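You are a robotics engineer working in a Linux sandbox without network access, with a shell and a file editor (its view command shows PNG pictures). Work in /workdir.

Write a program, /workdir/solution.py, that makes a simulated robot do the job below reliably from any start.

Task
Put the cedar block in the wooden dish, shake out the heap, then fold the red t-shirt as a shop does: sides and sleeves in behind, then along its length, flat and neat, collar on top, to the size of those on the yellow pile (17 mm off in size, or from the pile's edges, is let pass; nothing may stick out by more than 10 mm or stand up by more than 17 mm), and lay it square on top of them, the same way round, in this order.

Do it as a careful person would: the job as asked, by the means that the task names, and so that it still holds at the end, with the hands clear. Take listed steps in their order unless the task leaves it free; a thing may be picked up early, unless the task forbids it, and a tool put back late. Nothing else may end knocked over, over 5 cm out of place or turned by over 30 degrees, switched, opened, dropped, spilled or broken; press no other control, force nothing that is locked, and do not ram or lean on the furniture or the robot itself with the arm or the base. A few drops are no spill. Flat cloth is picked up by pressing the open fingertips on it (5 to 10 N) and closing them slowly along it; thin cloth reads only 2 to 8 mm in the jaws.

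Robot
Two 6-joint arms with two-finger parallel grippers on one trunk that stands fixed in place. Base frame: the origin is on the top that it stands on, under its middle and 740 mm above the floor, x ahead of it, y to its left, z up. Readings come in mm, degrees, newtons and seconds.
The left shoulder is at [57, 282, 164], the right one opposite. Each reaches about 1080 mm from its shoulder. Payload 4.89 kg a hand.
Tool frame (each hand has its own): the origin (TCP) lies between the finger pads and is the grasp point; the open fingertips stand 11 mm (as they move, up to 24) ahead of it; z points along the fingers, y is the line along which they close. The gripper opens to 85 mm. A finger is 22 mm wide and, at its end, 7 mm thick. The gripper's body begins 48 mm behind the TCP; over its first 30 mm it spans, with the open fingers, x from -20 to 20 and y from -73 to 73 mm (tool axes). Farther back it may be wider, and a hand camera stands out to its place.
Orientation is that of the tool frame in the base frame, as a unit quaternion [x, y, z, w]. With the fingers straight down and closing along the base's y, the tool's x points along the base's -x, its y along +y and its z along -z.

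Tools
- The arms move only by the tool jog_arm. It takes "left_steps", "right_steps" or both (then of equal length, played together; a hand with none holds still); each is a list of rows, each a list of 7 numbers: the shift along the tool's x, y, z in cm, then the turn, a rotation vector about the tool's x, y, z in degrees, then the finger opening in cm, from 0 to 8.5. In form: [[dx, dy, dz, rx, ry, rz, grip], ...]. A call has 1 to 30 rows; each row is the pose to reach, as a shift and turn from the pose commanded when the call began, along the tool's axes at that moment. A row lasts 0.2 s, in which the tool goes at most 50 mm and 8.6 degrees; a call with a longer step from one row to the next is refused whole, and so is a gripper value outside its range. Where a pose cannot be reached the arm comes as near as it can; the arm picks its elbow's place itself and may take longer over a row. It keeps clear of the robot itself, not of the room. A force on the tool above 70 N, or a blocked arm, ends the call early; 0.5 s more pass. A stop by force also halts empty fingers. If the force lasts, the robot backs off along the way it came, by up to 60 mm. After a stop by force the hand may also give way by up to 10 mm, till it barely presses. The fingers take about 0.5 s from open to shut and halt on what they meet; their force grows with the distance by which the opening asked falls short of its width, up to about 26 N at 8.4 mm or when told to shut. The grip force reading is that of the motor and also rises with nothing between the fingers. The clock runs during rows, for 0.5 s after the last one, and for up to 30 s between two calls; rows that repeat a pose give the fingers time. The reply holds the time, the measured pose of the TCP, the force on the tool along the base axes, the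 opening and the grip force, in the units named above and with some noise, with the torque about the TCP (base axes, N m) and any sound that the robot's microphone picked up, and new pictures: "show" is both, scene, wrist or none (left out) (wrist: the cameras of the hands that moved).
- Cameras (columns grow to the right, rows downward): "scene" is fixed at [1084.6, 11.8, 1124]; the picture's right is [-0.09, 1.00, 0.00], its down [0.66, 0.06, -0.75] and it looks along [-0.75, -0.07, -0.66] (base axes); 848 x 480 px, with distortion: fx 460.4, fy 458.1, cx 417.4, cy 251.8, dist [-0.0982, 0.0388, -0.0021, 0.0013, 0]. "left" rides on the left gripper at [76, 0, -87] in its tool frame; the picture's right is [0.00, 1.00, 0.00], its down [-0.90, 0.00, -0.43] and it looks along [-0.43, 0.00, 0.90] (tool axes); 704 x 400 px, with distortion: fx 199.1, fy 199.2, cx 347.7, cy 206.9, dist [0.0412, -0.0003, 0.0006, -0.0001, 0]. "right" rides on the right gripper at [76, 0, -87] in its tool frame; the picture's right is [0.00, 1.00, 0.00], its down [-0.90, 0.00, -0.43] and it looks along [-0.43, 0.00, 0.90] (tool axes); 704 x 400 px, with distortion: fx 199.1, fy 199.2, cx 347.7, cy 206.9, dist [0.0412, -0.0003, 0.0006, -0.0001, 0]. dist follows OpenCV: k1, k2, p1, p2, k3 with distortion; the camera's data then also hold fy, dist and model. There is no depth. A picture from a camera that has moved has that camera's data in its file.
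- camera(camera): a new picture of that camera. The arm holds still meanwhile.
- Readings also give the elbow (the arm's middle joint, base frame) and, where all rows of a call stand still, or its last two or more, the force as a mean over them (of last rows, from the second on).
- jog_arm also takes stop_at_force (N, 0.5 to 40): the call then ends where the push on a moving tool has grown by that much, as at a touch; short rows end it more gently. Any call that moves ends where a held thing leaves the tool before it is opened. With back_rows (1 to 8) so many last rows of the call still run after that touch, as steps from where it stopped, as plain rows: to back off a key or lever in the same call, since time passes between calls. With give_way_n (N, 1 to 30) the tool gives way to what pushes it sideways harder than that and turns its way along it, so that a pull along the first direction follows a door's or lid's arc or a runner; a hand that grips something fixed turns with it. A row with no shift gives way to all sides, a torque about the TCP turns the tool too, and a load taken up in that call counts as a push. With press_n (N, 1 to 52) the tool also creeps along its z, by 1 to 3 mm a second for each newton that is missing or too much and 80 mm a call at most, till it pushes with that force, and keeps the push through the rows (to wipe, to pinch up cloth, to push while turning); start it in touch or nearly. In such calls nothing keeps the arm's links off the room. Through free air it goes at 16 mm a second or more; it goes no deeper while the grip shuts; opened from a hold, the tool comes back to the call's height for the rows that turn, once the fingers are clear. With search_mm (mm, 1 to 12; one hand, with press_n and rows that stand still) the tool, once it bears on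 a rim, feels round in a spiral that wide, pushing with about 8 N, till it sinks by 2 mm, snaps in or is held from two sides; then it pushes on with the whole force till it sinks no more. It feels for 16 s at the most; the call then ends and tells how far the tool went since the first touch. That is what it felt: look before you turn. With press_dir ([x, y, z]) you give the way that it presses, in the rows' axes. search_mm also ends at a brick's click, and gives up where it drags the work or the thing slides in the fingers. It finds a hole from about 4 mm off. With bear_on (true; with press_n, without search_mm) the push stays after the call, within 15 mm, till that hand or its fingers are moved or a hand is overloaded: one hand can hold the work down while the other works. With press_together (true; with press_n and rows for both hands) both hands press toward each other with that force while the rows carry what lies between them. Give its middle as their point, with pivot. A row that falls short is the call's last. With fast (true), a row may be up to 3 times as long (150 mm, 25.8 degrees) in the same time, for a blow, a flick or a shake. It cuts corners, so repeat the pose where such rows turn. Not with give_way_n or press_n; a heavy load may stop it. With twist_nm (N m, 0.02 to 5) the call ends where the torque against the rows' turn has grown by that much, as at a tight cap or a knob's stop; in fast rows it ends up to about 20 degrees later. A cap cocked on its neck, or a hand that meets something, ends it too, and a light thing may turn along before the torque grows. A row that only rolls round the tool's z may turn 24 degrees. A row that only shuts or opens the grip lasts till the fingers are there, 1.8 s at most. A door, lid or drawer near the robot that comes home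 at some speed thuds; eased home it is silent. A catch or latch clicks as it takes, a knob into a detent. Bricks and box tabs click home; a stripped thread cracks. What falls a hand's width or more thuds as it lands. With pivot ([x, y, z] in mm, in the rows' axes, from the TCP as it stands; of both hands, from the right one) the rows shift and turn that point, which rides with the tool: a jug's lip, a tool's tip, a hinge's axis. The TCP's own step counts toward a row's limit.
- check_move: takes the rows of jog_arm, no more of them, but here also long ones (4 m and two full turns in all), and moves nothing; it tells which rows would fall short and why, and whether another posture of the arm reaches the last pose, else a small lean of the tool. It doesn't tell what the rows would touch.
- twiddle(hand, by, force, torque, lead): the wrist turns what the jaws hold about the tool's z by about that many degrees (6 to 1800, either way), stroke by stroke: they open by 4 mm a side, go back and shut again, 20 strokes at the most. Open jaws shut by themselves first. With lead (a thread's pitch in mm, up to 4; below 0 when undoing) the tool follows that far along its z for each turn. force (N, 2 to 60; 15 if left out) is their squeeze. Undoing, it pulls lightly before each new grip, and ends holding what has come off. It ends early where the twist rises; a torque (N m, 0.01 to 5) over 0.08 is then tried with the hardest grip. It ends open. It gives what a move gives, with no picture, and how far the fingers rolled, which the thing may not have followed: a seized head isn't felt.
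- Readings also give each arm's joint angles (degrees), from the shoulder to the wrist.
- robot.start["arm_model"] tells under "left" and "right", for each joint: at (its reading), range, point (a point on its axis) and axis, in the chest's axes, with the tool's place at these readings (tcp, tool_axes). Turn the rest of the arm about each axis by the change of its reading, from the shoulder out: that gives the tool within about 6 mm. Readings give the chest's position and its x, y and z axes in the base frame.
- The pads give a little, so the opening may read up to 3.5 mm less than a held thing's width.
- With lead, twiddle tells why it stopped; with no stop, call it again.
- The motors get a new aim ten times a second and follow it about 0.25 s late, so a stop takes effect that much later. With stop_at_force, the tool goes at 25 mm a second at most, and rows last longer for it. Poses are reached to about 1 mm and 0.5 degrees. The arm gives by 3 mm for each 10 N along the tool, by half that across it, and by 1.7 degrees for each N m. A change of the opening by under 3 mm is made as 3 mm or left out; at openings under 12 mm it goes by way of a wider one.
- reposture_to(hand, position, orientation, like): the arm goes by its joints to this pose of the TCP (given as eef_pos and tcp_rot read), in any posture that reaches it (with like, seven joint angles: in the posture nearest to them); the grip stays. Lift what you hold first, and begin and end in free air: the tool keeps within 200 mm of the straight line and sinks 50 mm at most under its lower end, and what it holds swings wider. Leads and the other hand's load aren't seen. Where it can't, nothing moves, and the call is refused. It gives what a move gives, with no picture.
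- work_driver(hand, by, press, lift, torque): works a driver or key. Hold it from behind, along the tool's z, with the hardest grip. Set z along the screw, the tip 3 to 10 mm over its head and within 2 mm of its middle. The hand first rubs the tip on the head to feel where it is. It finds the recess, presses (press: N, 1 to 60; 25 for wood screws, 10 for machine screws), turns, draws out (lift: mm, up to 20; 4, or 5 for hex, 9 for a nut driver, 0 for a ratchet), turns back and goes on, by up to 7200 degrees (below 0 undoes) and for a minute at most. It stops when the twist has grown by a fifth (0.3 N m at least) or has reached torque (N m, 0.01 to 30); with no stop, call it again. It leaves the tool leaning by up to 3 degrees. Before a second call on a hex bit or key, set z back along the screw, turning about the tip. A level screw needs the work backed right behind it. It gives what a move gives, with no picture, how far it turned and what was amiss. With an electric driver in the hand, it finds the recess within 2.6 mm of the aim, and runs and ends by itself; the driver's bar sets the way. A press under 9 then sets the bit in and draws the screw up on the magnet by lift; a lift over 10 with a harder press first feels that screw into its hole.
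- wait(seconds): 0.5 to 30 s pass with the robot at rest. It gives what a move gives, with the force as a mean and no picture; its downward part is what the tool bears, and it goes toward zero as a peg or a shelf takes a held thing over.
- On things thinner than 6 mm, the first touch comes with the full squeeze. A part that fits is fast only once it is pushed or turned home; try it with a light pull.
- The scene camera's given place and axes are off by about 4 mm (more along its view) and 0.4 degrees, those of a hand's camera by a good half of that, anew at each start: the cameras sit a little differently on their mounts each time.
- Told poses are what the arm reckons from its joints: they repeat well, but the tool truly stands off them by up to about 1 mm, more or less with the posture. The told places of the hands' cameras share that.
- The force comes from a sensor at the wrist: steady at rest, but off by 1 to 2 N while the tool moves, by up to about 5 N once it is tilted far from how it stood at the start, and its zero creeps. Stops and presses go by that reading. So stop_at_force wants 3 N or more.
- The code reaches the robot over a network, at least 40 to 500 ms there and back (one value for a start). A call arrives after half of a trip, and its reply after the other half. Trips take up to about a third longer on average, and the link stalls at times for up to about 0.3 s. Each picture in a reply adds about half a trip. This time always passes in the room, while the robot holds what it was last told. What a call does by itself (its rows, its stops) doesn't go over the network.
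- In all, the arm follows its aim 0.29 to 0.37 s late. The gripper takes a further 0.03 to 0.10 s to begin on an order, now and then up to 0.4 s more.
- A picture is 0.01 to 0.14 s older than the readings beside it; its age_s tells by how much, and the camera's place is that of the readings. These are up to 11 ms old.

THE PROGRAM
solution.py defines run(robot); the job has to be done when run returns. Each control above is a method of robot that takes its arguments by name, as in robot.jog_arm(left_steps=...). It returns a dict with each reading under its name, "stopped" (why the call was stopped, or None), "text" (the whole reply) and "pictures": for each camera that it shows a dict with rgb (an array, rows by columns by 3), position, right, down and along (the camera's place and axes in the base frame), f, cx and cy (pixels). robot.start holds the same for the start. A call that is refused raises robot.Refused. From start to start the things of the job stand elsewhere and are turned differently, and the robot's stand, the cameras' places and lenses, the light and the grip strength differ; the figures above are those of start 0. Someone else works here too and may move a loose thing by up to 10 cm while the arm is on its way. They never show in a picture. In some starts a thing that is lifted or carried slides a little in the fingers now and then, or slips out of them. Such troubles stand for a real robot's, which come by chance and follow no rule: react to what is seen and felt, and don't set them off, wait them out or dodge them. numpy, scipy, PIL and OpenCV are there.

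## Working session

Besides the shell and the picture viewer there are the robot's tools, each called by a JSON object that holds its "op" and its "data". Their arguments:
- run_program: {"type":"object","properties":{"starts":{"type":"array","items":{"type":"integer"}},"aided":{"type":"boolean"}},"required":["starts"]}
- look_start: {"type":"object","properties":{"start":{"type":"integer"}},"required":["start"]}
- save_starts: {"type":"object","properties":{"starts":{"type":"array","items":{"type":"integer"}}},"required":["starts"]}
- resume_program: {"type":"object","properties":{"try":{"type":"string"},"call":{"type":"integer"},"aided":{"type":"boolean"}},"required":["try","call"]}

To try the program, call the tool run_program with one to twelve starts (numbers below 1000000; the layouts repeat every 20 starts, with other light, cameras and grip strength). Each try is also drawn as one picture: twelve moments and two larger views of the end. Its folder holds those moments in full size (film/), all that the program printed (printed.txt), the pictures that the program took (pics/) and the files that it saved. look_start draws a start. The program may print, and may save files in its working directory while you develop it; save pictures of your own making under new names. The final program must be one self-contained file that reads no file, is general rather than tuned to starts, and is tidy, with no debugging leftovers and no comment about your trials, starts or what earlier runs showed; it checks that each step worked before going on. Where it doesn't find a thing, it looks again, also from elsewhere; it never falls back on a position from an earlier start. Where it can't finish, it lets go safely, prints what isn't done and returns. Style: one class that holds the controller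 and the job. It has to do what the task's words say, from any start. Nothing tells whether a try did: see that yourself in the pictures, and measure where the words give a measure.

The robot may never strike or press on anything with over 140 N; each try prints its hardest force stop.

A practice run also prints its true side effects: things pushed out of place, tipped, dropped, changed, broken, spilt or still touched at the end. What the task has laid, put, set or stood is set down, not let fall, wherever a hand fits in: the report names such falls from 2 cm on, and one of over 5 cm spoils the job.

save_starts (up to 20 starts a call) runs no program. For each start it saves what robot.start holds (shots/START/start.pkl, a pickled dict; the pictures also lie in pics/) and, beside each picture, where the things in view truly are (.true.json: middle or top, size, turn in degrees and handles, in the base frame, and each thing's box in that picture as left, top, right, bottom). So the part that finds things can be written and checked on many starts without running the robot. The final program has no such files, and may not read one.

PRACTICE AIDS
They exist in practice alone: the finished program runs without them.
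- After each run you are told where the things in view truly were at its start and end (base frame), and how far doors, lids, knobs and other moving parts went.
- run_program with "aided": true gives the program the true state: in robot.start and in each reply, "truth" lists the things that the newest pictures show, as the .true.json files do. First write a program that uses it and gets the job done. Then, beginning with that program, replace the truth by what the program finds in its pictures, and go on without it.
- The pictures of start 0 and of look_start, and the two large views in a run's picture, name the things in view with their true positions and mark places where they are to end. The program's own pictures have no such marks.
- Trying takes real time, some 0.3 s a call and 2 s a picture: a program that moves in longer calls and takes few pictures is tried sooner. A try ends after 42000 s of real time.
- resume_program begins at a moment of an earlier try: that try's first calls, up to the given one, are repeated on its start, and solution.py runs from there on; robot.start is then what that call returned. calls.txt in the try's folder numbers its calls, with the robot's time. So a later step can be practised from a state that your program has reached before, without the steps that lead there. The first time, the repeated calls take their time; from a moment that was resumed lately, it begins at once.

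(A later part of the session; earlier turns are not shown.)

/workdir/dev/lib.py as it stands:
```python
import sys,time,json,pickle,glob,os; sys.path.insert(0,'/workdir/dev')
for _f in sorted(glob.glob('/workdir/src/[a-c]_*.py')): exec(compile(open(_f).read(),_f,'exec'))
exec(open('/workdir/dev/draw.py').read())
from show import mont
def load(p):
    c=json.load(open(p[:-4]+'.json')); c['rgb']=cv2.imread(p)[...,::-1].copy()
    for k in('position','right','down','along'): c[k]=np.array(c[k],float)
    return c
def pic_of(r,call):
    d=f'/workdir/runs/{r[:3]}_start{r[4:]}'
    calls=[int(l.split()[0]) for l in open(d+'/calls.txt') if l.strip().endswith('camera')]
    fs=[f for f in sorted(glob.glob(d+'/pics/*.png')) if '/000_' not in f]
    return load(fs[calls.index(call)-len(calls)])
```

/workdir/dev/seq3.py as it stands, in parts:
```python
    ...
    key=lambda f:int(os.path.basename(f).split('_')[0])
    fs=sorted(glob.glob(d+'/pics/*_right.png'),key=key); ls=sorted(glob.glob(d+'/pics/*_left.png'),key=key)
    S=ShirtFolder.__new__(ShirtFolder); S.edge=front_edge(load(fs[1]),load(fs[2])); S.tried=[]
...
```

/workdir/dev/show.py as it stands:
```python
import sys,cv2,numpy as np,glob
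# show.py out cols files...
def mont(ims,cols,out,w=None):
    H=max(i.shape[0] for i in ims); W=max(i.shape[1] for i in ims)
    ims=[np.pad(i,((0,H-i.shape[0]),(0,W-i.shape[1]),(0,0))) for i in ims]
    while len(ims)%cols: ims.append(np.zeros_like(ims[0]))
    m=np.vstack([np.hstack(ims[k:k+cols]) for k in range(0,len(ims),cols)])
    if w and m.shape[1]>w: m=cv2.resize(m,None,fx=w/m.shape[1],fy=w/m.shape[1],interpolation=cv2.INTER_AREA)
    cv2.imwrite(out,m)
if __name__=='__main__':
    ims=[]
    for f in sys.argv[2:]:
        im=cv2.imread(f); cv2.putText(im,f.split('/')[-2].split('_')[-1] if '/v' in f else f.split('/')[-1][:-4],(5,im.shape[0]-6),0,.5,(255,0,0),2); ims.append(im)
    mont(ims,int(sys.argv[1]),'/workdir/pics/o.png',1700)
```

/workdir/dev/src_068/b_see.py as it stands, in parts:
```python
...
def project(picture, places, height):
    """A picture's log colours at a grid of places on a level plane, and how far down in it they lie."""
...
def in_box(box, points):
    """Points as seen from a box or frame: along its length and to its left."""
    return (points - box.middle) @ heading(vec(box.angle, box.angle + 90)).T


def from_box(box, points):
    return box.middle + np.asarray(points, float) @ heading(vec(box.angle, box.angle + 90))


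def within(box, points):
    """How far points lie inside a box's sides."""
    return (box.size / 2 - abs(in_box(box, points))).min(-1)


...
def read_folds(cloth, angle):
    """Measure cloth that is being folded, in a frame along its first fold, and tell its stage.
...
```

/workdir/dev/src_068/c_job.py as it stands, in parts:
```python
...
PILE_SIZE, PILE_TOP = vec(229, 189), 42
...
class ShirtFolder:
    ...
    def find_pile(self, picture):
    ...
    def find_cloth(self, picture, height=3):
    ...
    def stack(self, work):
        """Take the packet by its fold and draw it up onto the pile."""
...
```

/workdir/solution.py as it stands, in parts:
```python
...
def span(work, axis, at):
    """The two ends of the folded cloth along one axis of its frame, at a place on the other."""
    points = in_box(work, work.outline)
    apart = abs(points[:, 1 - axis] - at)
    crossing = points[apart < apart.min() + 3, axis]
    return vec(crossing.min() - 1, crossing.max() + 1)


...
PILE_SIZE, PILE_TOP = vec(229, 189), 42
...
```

View /workdir/pics/o.png

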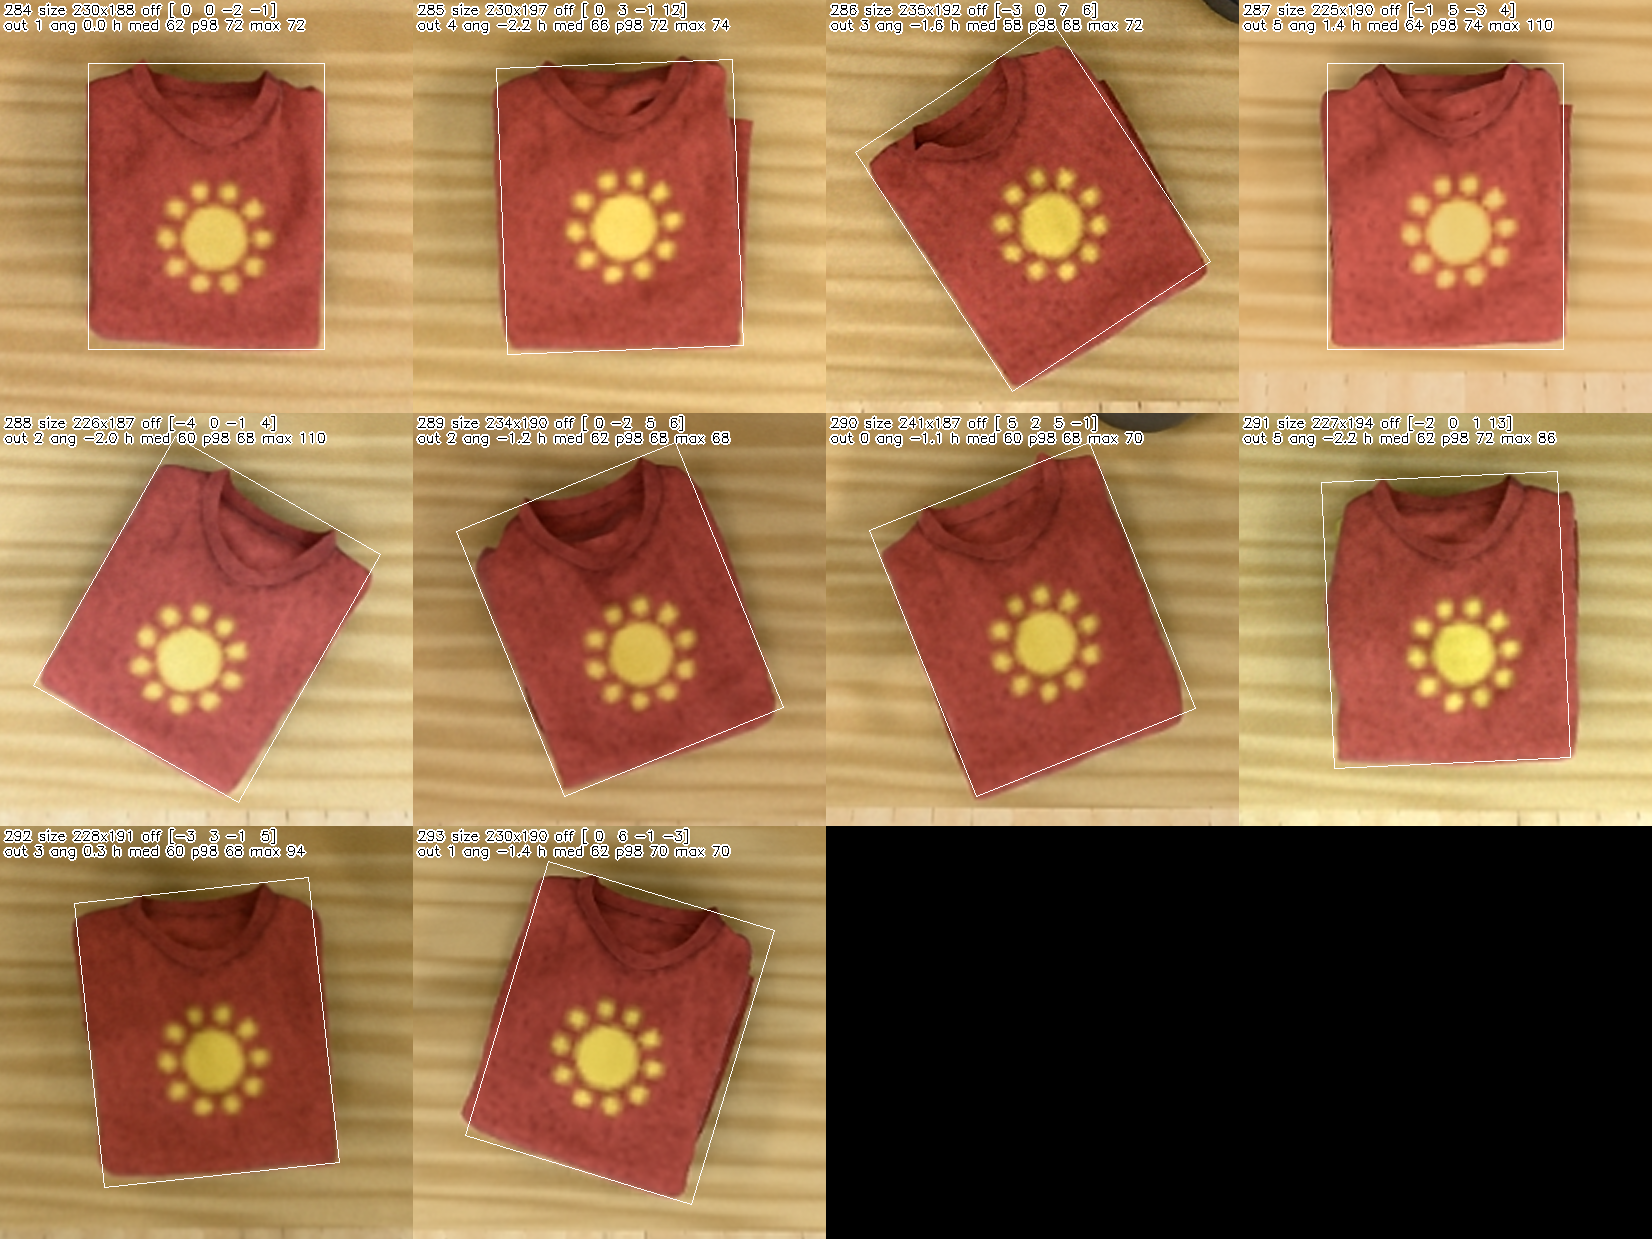

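```bash
cd /workdir && cat > /tmp/hm.py <<'E'
import sys
exec(open('/workdir/dev/lib.py').read())
def hmap(pictures, box, floor):
    places = from_box(box, np.stack(np.meshgrid(*(np.arange(-half, half, 1.5) for half in box.size / 2)), -1))
    heights, agreement = floor + np.arange(0, 70, 2), []
    for height in heights:
        images = np.array([project(picture, places, height)[0].mean(-1) for picture in pictures])
        grains = ndimage.gaussian_filter(images, (0, 0.7, 0.7)) - ndimage.gaussian_filter(images, (0, 3, 3))
        grains /= np.sqrt(ndimage.gaussian_filter(grains ** 2, (0, 3, 3))) + 1e-3
        agreement.append(ndimage.gaussian_filter(grains.mean(0) ** 2, 6))
    A=np.array(agreement)
    return ndimage.median_filter(heights[A.argmax(0)], 7), A.max(0), within(box, places) > 22, places
rows=[]
for d in sys.argv[1:]:
    fs=sorted(glob.glob(d+'/pics/*_left.png'),key=lambda f:int(os.path.basename(f).split('_')[0]))
    S=ShirtFolder.__new__(ShirtFolder); S.edge=650
    for f in fs[::-1][5:]:
        try: pile=S.find_pile(load(f))
        except Exception: pile=None
        if pile is not None: break
    p=load(fs[-5]); rel=[load(f) for f in fs[-3:]]
    w=read_folds(S.find_cloth(p,PILE_TOP+10),pile.angle+180)
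    H,A,m,places=hmap(rel,w,PILE_TOP)
    hi=(H>np.median(H[m])+17)&m
    print(d,'area over +17: %.0f mm2'%(hi.sum()*2.25),'agreement there %.2f, elsewhere %.2f'%(A[hi].mean() if hi.any() else 0,np.median(A[m])), 'at',np.round(in_box(w,places[hi]).mean(0)) if hi.any() else None)
    im=np.clip(np.exp(project(rel[2],places,62)[0])-6,0,255).astype(np.uint8)
    c=cv2.applyColorMap(np.clip((H-42)*5,0,255).astype(np.uint8),cv2.COLORMAP_JET)[...,::-1]*m[...,None]
    raw=np.asarray(rel[0]['rgb'])[:300,130:630]
    rows.append(np.hstack([cv2.resize(im,(360,300)),cv2.resize(c.astype(np.uint8),(360,300)),raw]))
from PIL import Image
Image.fromarray(np.vstack(rows)).save('/workdir/pics/hm068.png')
E
python3 /tmp/hm.py runs/068_start287 runs/068_start288 runs/068_start291 runs/068_start292; ls runs/068_start290 runs/068_start290/film; head -50 runs/068_start290/calls.txt | cut -c1-140; grep -n -i "left the tool" runs/068_start290/calls.txt
```

```text
runs/068_start287 area over +17: 340 mm2 agreement there 0.33, elsewhere 0.69 at [80. 16.]
runs/068_start288 area over +17: 173 mm2 agreement there 0.42, elsewhere 0.69 at [52. 27.]
runs/068_start291 area over +17: 158 mm2 agreement there 0.34, elsewhere 0.69 at [78. 66.]
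runs/068_start292 area over +17: 92 mm2 agreement there 0.31, elsewhere 0.67 at [85. 68.]
runs/068_start290:
calls.txt
film
film.png
pics
printed.txt
solution.py

runs/068_start290/film:
00_0s.png
01_26s.png
02_64s.png
03_95s.png
04_143s.png
05_193s.png
06_282s.png
07_357s.png
08_500s.png
09_628s.png
10_828s.png
11_884s.png
1 2.4 s jog_arm
2 2.4 s camera
3 2.5 s camera
4 4.1 s jog_arm
5 4.2 s camera
6 6.3 s jog_arm
7 6.4 s camera
8 10.0 s jog_arm
9 10.1 s camera
10 12.7 s jog_arm
11 12.8 s camera
12 14.4 s jog_arm
13 16.4 s jog_arm
14 18.1 s jog_arm
15 19.6 s jog_arm
16 21.2 s jog_arm
17 25.6 s jog_arm
18 27.2 s jog_arm
19 27.2 s camera
20 27.4 s camera
21 29.5 s jog_arm
22 29.5 s camera
23 33.0 s jog_arm
24 33.0 s camera
25 35.7 s jog_arm
26 35.7 s camera
27 37.4 s jog_arm
28 39.4 s jog_arm
29 41.0 s jog_arm
30 45.6 s jog_arm
31 45.7 s camera
32 48.5 s jog_arm
33 50.7 s jog_arm
34 52.3 s jog_arm
35 54.2 s jog_arm
36 54.3 s camera
37 54.4 s camera
38 56.5 s jog_arm
39 56.5 s camera
40 59.0 s jog_arm
41 59.0 s camera
42 60.8 s jog_arm
43 60.8 s camera
44 64.2 s jog_arm
45 68.0 s jog_arm
46 71.9 s jog_arm
47 75.1 s jog_arm
48 79.6 s jog_arm
49 84.6 s jog_arm
50 87.2 s jog_arm
```

View /workdir/pics/hm068.png

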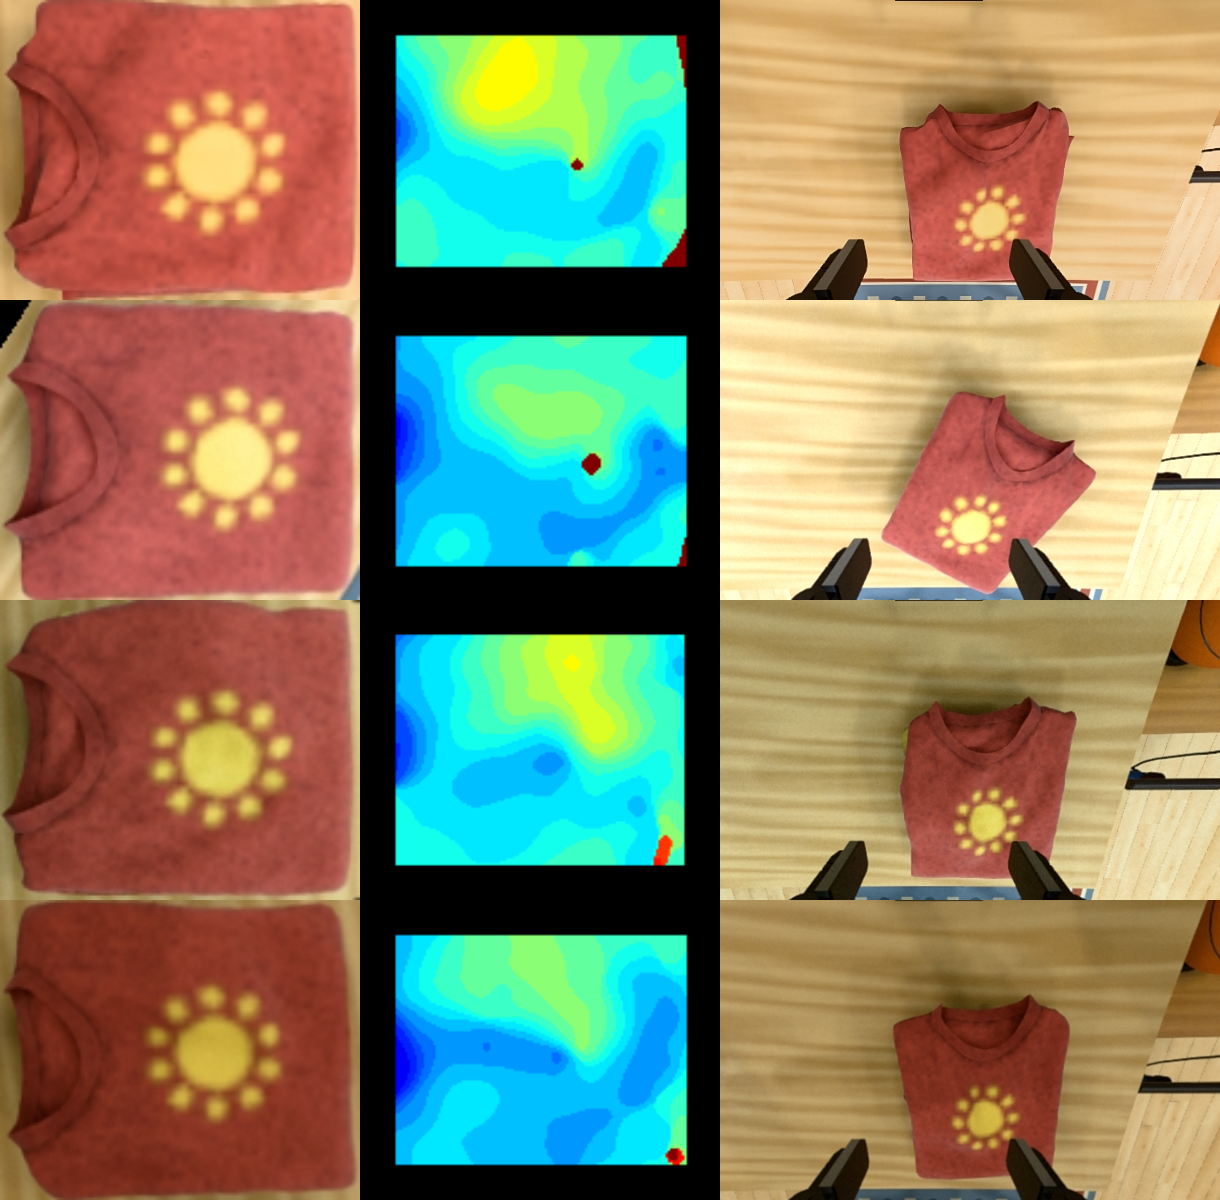

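View /workdir/runs/068_start285/film.png

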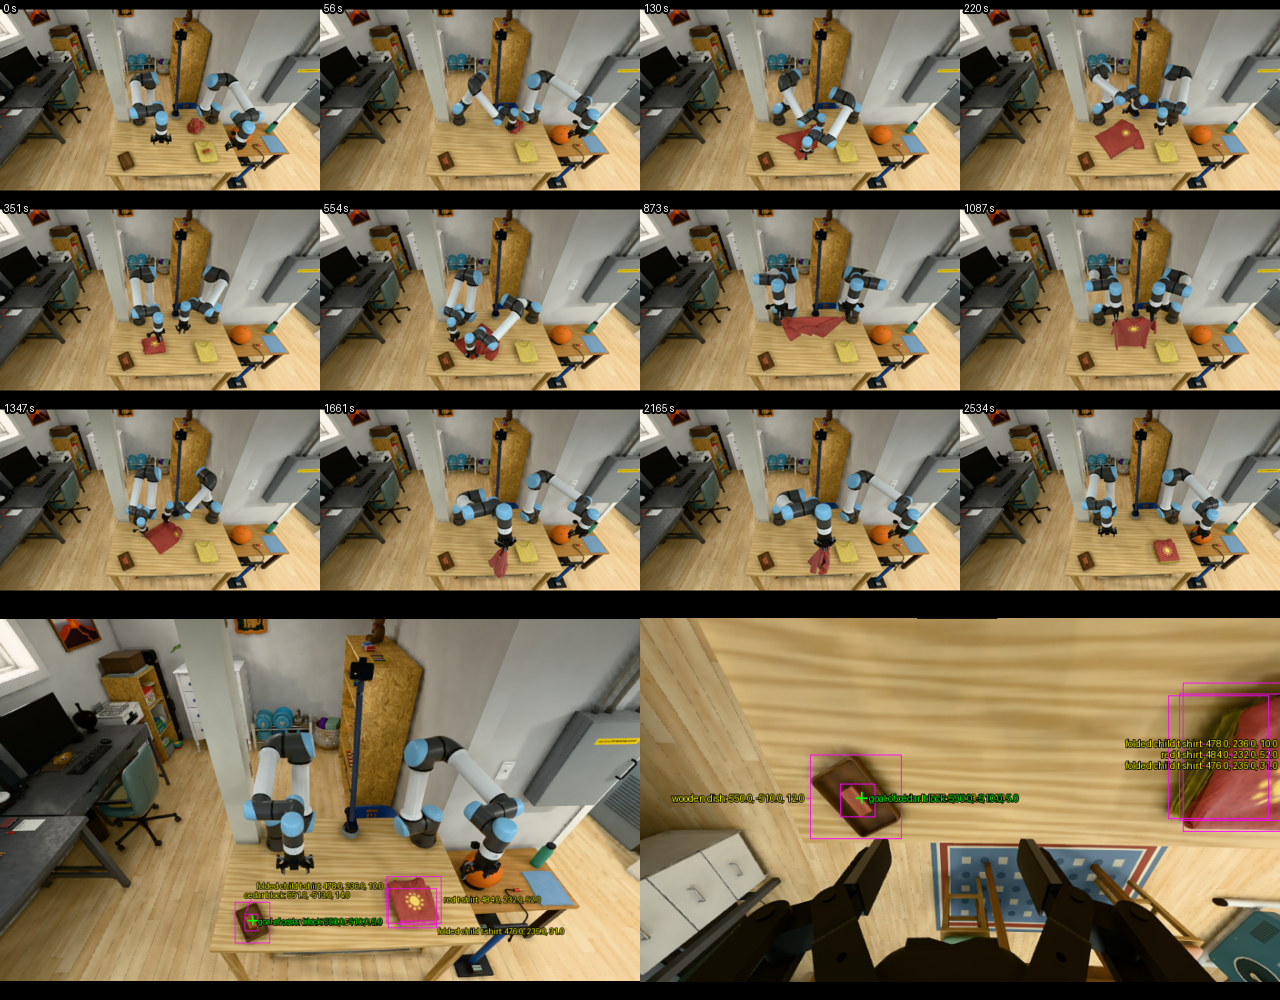

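```bash
cd /workdir && cat > /tmp/c.py <<'E'
exec(open('/workdir/dev/lib.py').read())
from PIL import Image
out=[]
for d in('runs/068_start285','runs/068_start291'):
    fs=sorted(glob.glob(d+'/pics/*_left.png'),key=lambda f:int(os.path.basename(f).split('_')[0]))
    S=ShirtFolder.__new__(ShirtFolder); S.edge=650
    for f in fs[::-1][5:]:
        try: pile=S.find_pile(load(f))
        except Exception: pile=None
        if pile is not None: break
    p=load(fs[-2])
    u,v=np.meshgrid(np.arange(135,-135,-.4),np.arange(125,-125,-.4),indexing='ij')
    im=np.clip(np.exp(project(p,from_box(pile,np.stack([u,v],-1)),48)[0])-6,0,255).astype(np.uint8).copy()
    for k,c in((0,(255,255,255)),(10,(0,255,255)),(17,(0,0,255))):
        x=int((125+PILE_SIZE[1]/2+k)/.4); im[:,x]=c
    out.append(im)
    w=read_folds(S.find_cloth(load(fs[-5]),52),pile.angle+180)
    print(d,[np.round(span(w,1,s)).astype(int).tolist() for s in range(-95,100,20)])
Image.fromarray(np.hstack(out)).save('pics/c068.png')
d='runs/068_start290'
fs=sorted(glob.glob(d+'/pics/*_right.png'),key=lambda f:int(os.path.basename(f).split('_')[0]))[2:14]
ims=[]
for f in fs:
    a=np.array(Image.open(f).convert('RGB').resize((528,300))); cv2.putText(a,os.path.basename(f),(5,20),0,.6,(0,0,255),2); ims.append(a)
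Image.fromarray(np.vstack([np.hstack(ims[i:i+3]) for i in range(0,12,3)])).save('pics/b290.png')
E
python3 /tmp/c.py; cmp solution.py runs/068_start290/solution.py && echo "solution.py is the file that was tried"; grep -n "open(\|imwrite\|pickle\|truth\|\.save" solution.py; python3 -m pyflakes solution.py 2>&1 | head
```

```text
runs/068_start285 [[-100, 84], [-102, 86], [-100, 104], [-100, 102], [-100, 100], [-98, 100], [-98, 98], [-96, 98], [-96, 98], [-94, 98]]
runs/068_start291 [[-86, 94], [-91, 97], [-95, 97], [-99, 97], [-103, 97], [-101, 97], [-99, 97], [-95, 97], [-93, 97], [-94, 96]]
solution.py is the file that was tried
python3.13: No module named pyflakes
```

View /workdir/pics/c068.png

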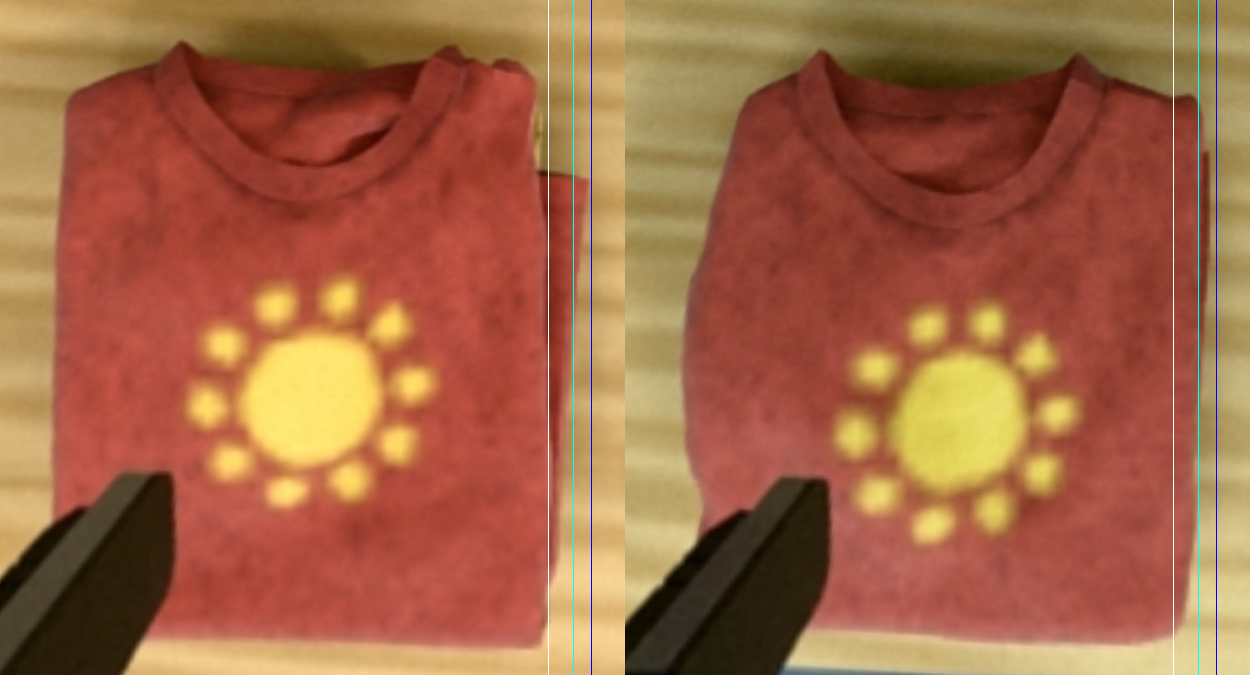

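View /workdir/pics/b290.png

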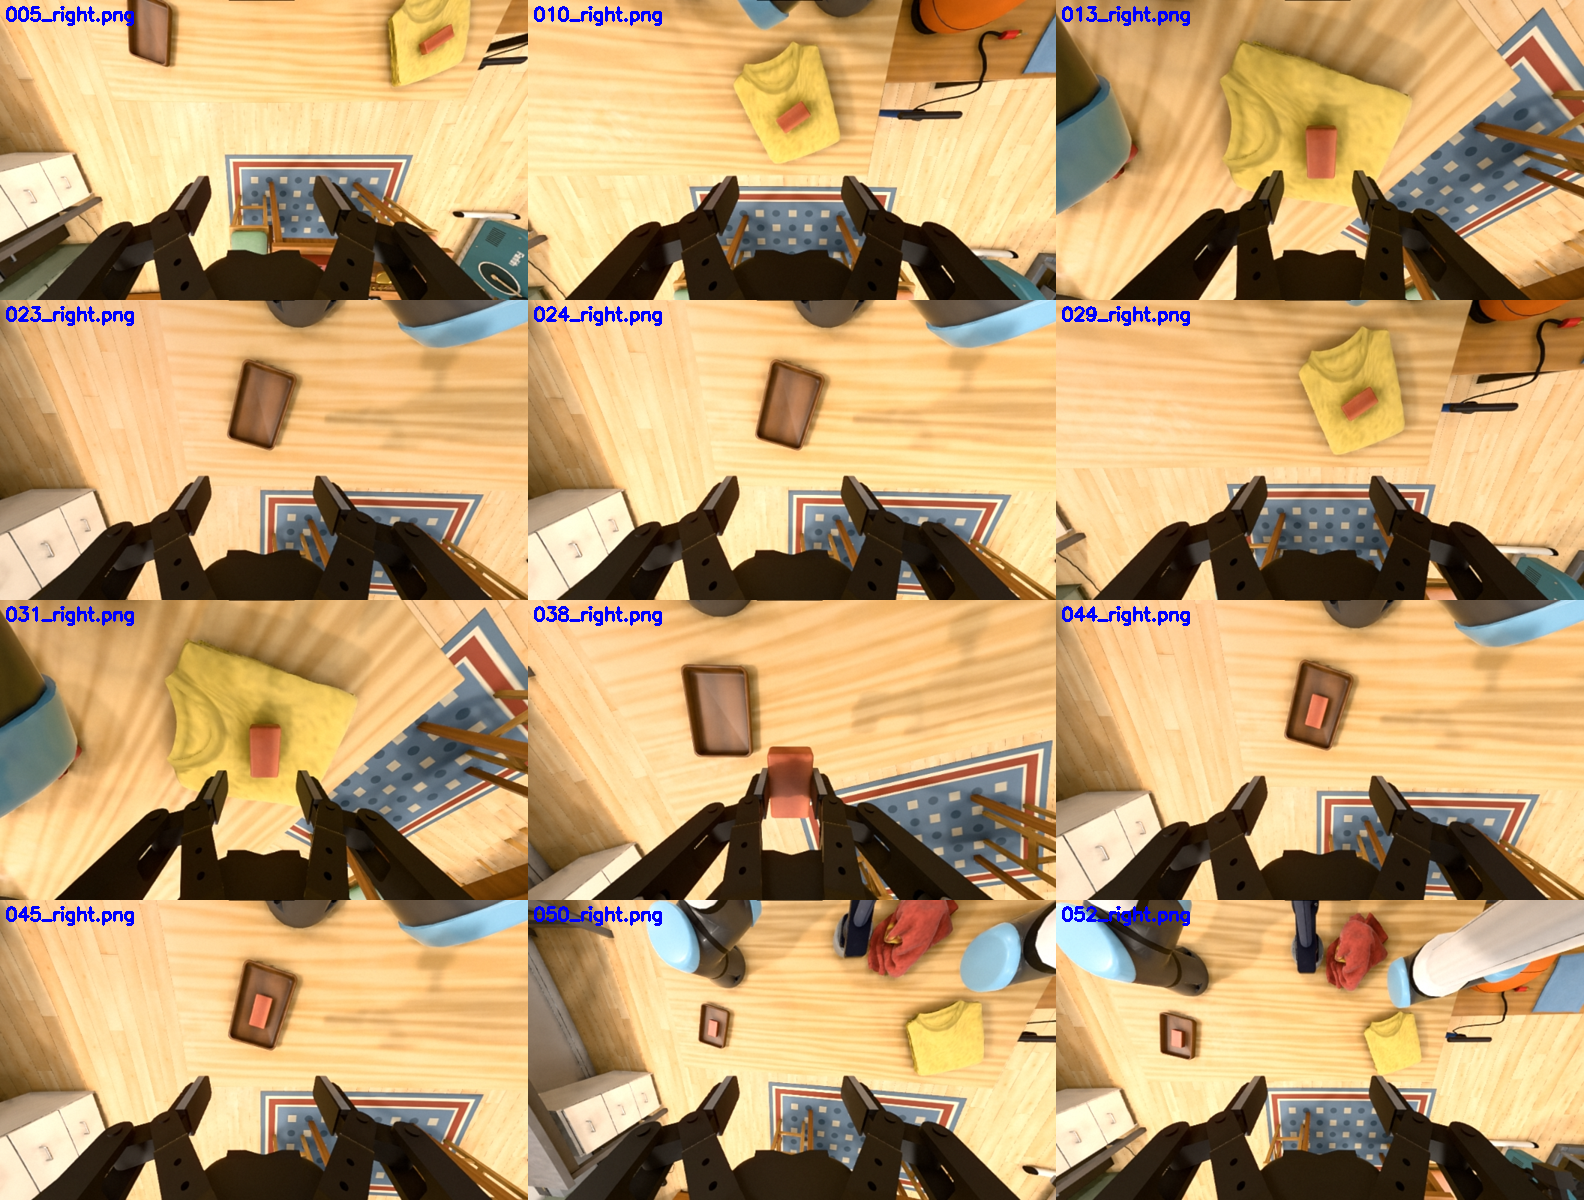

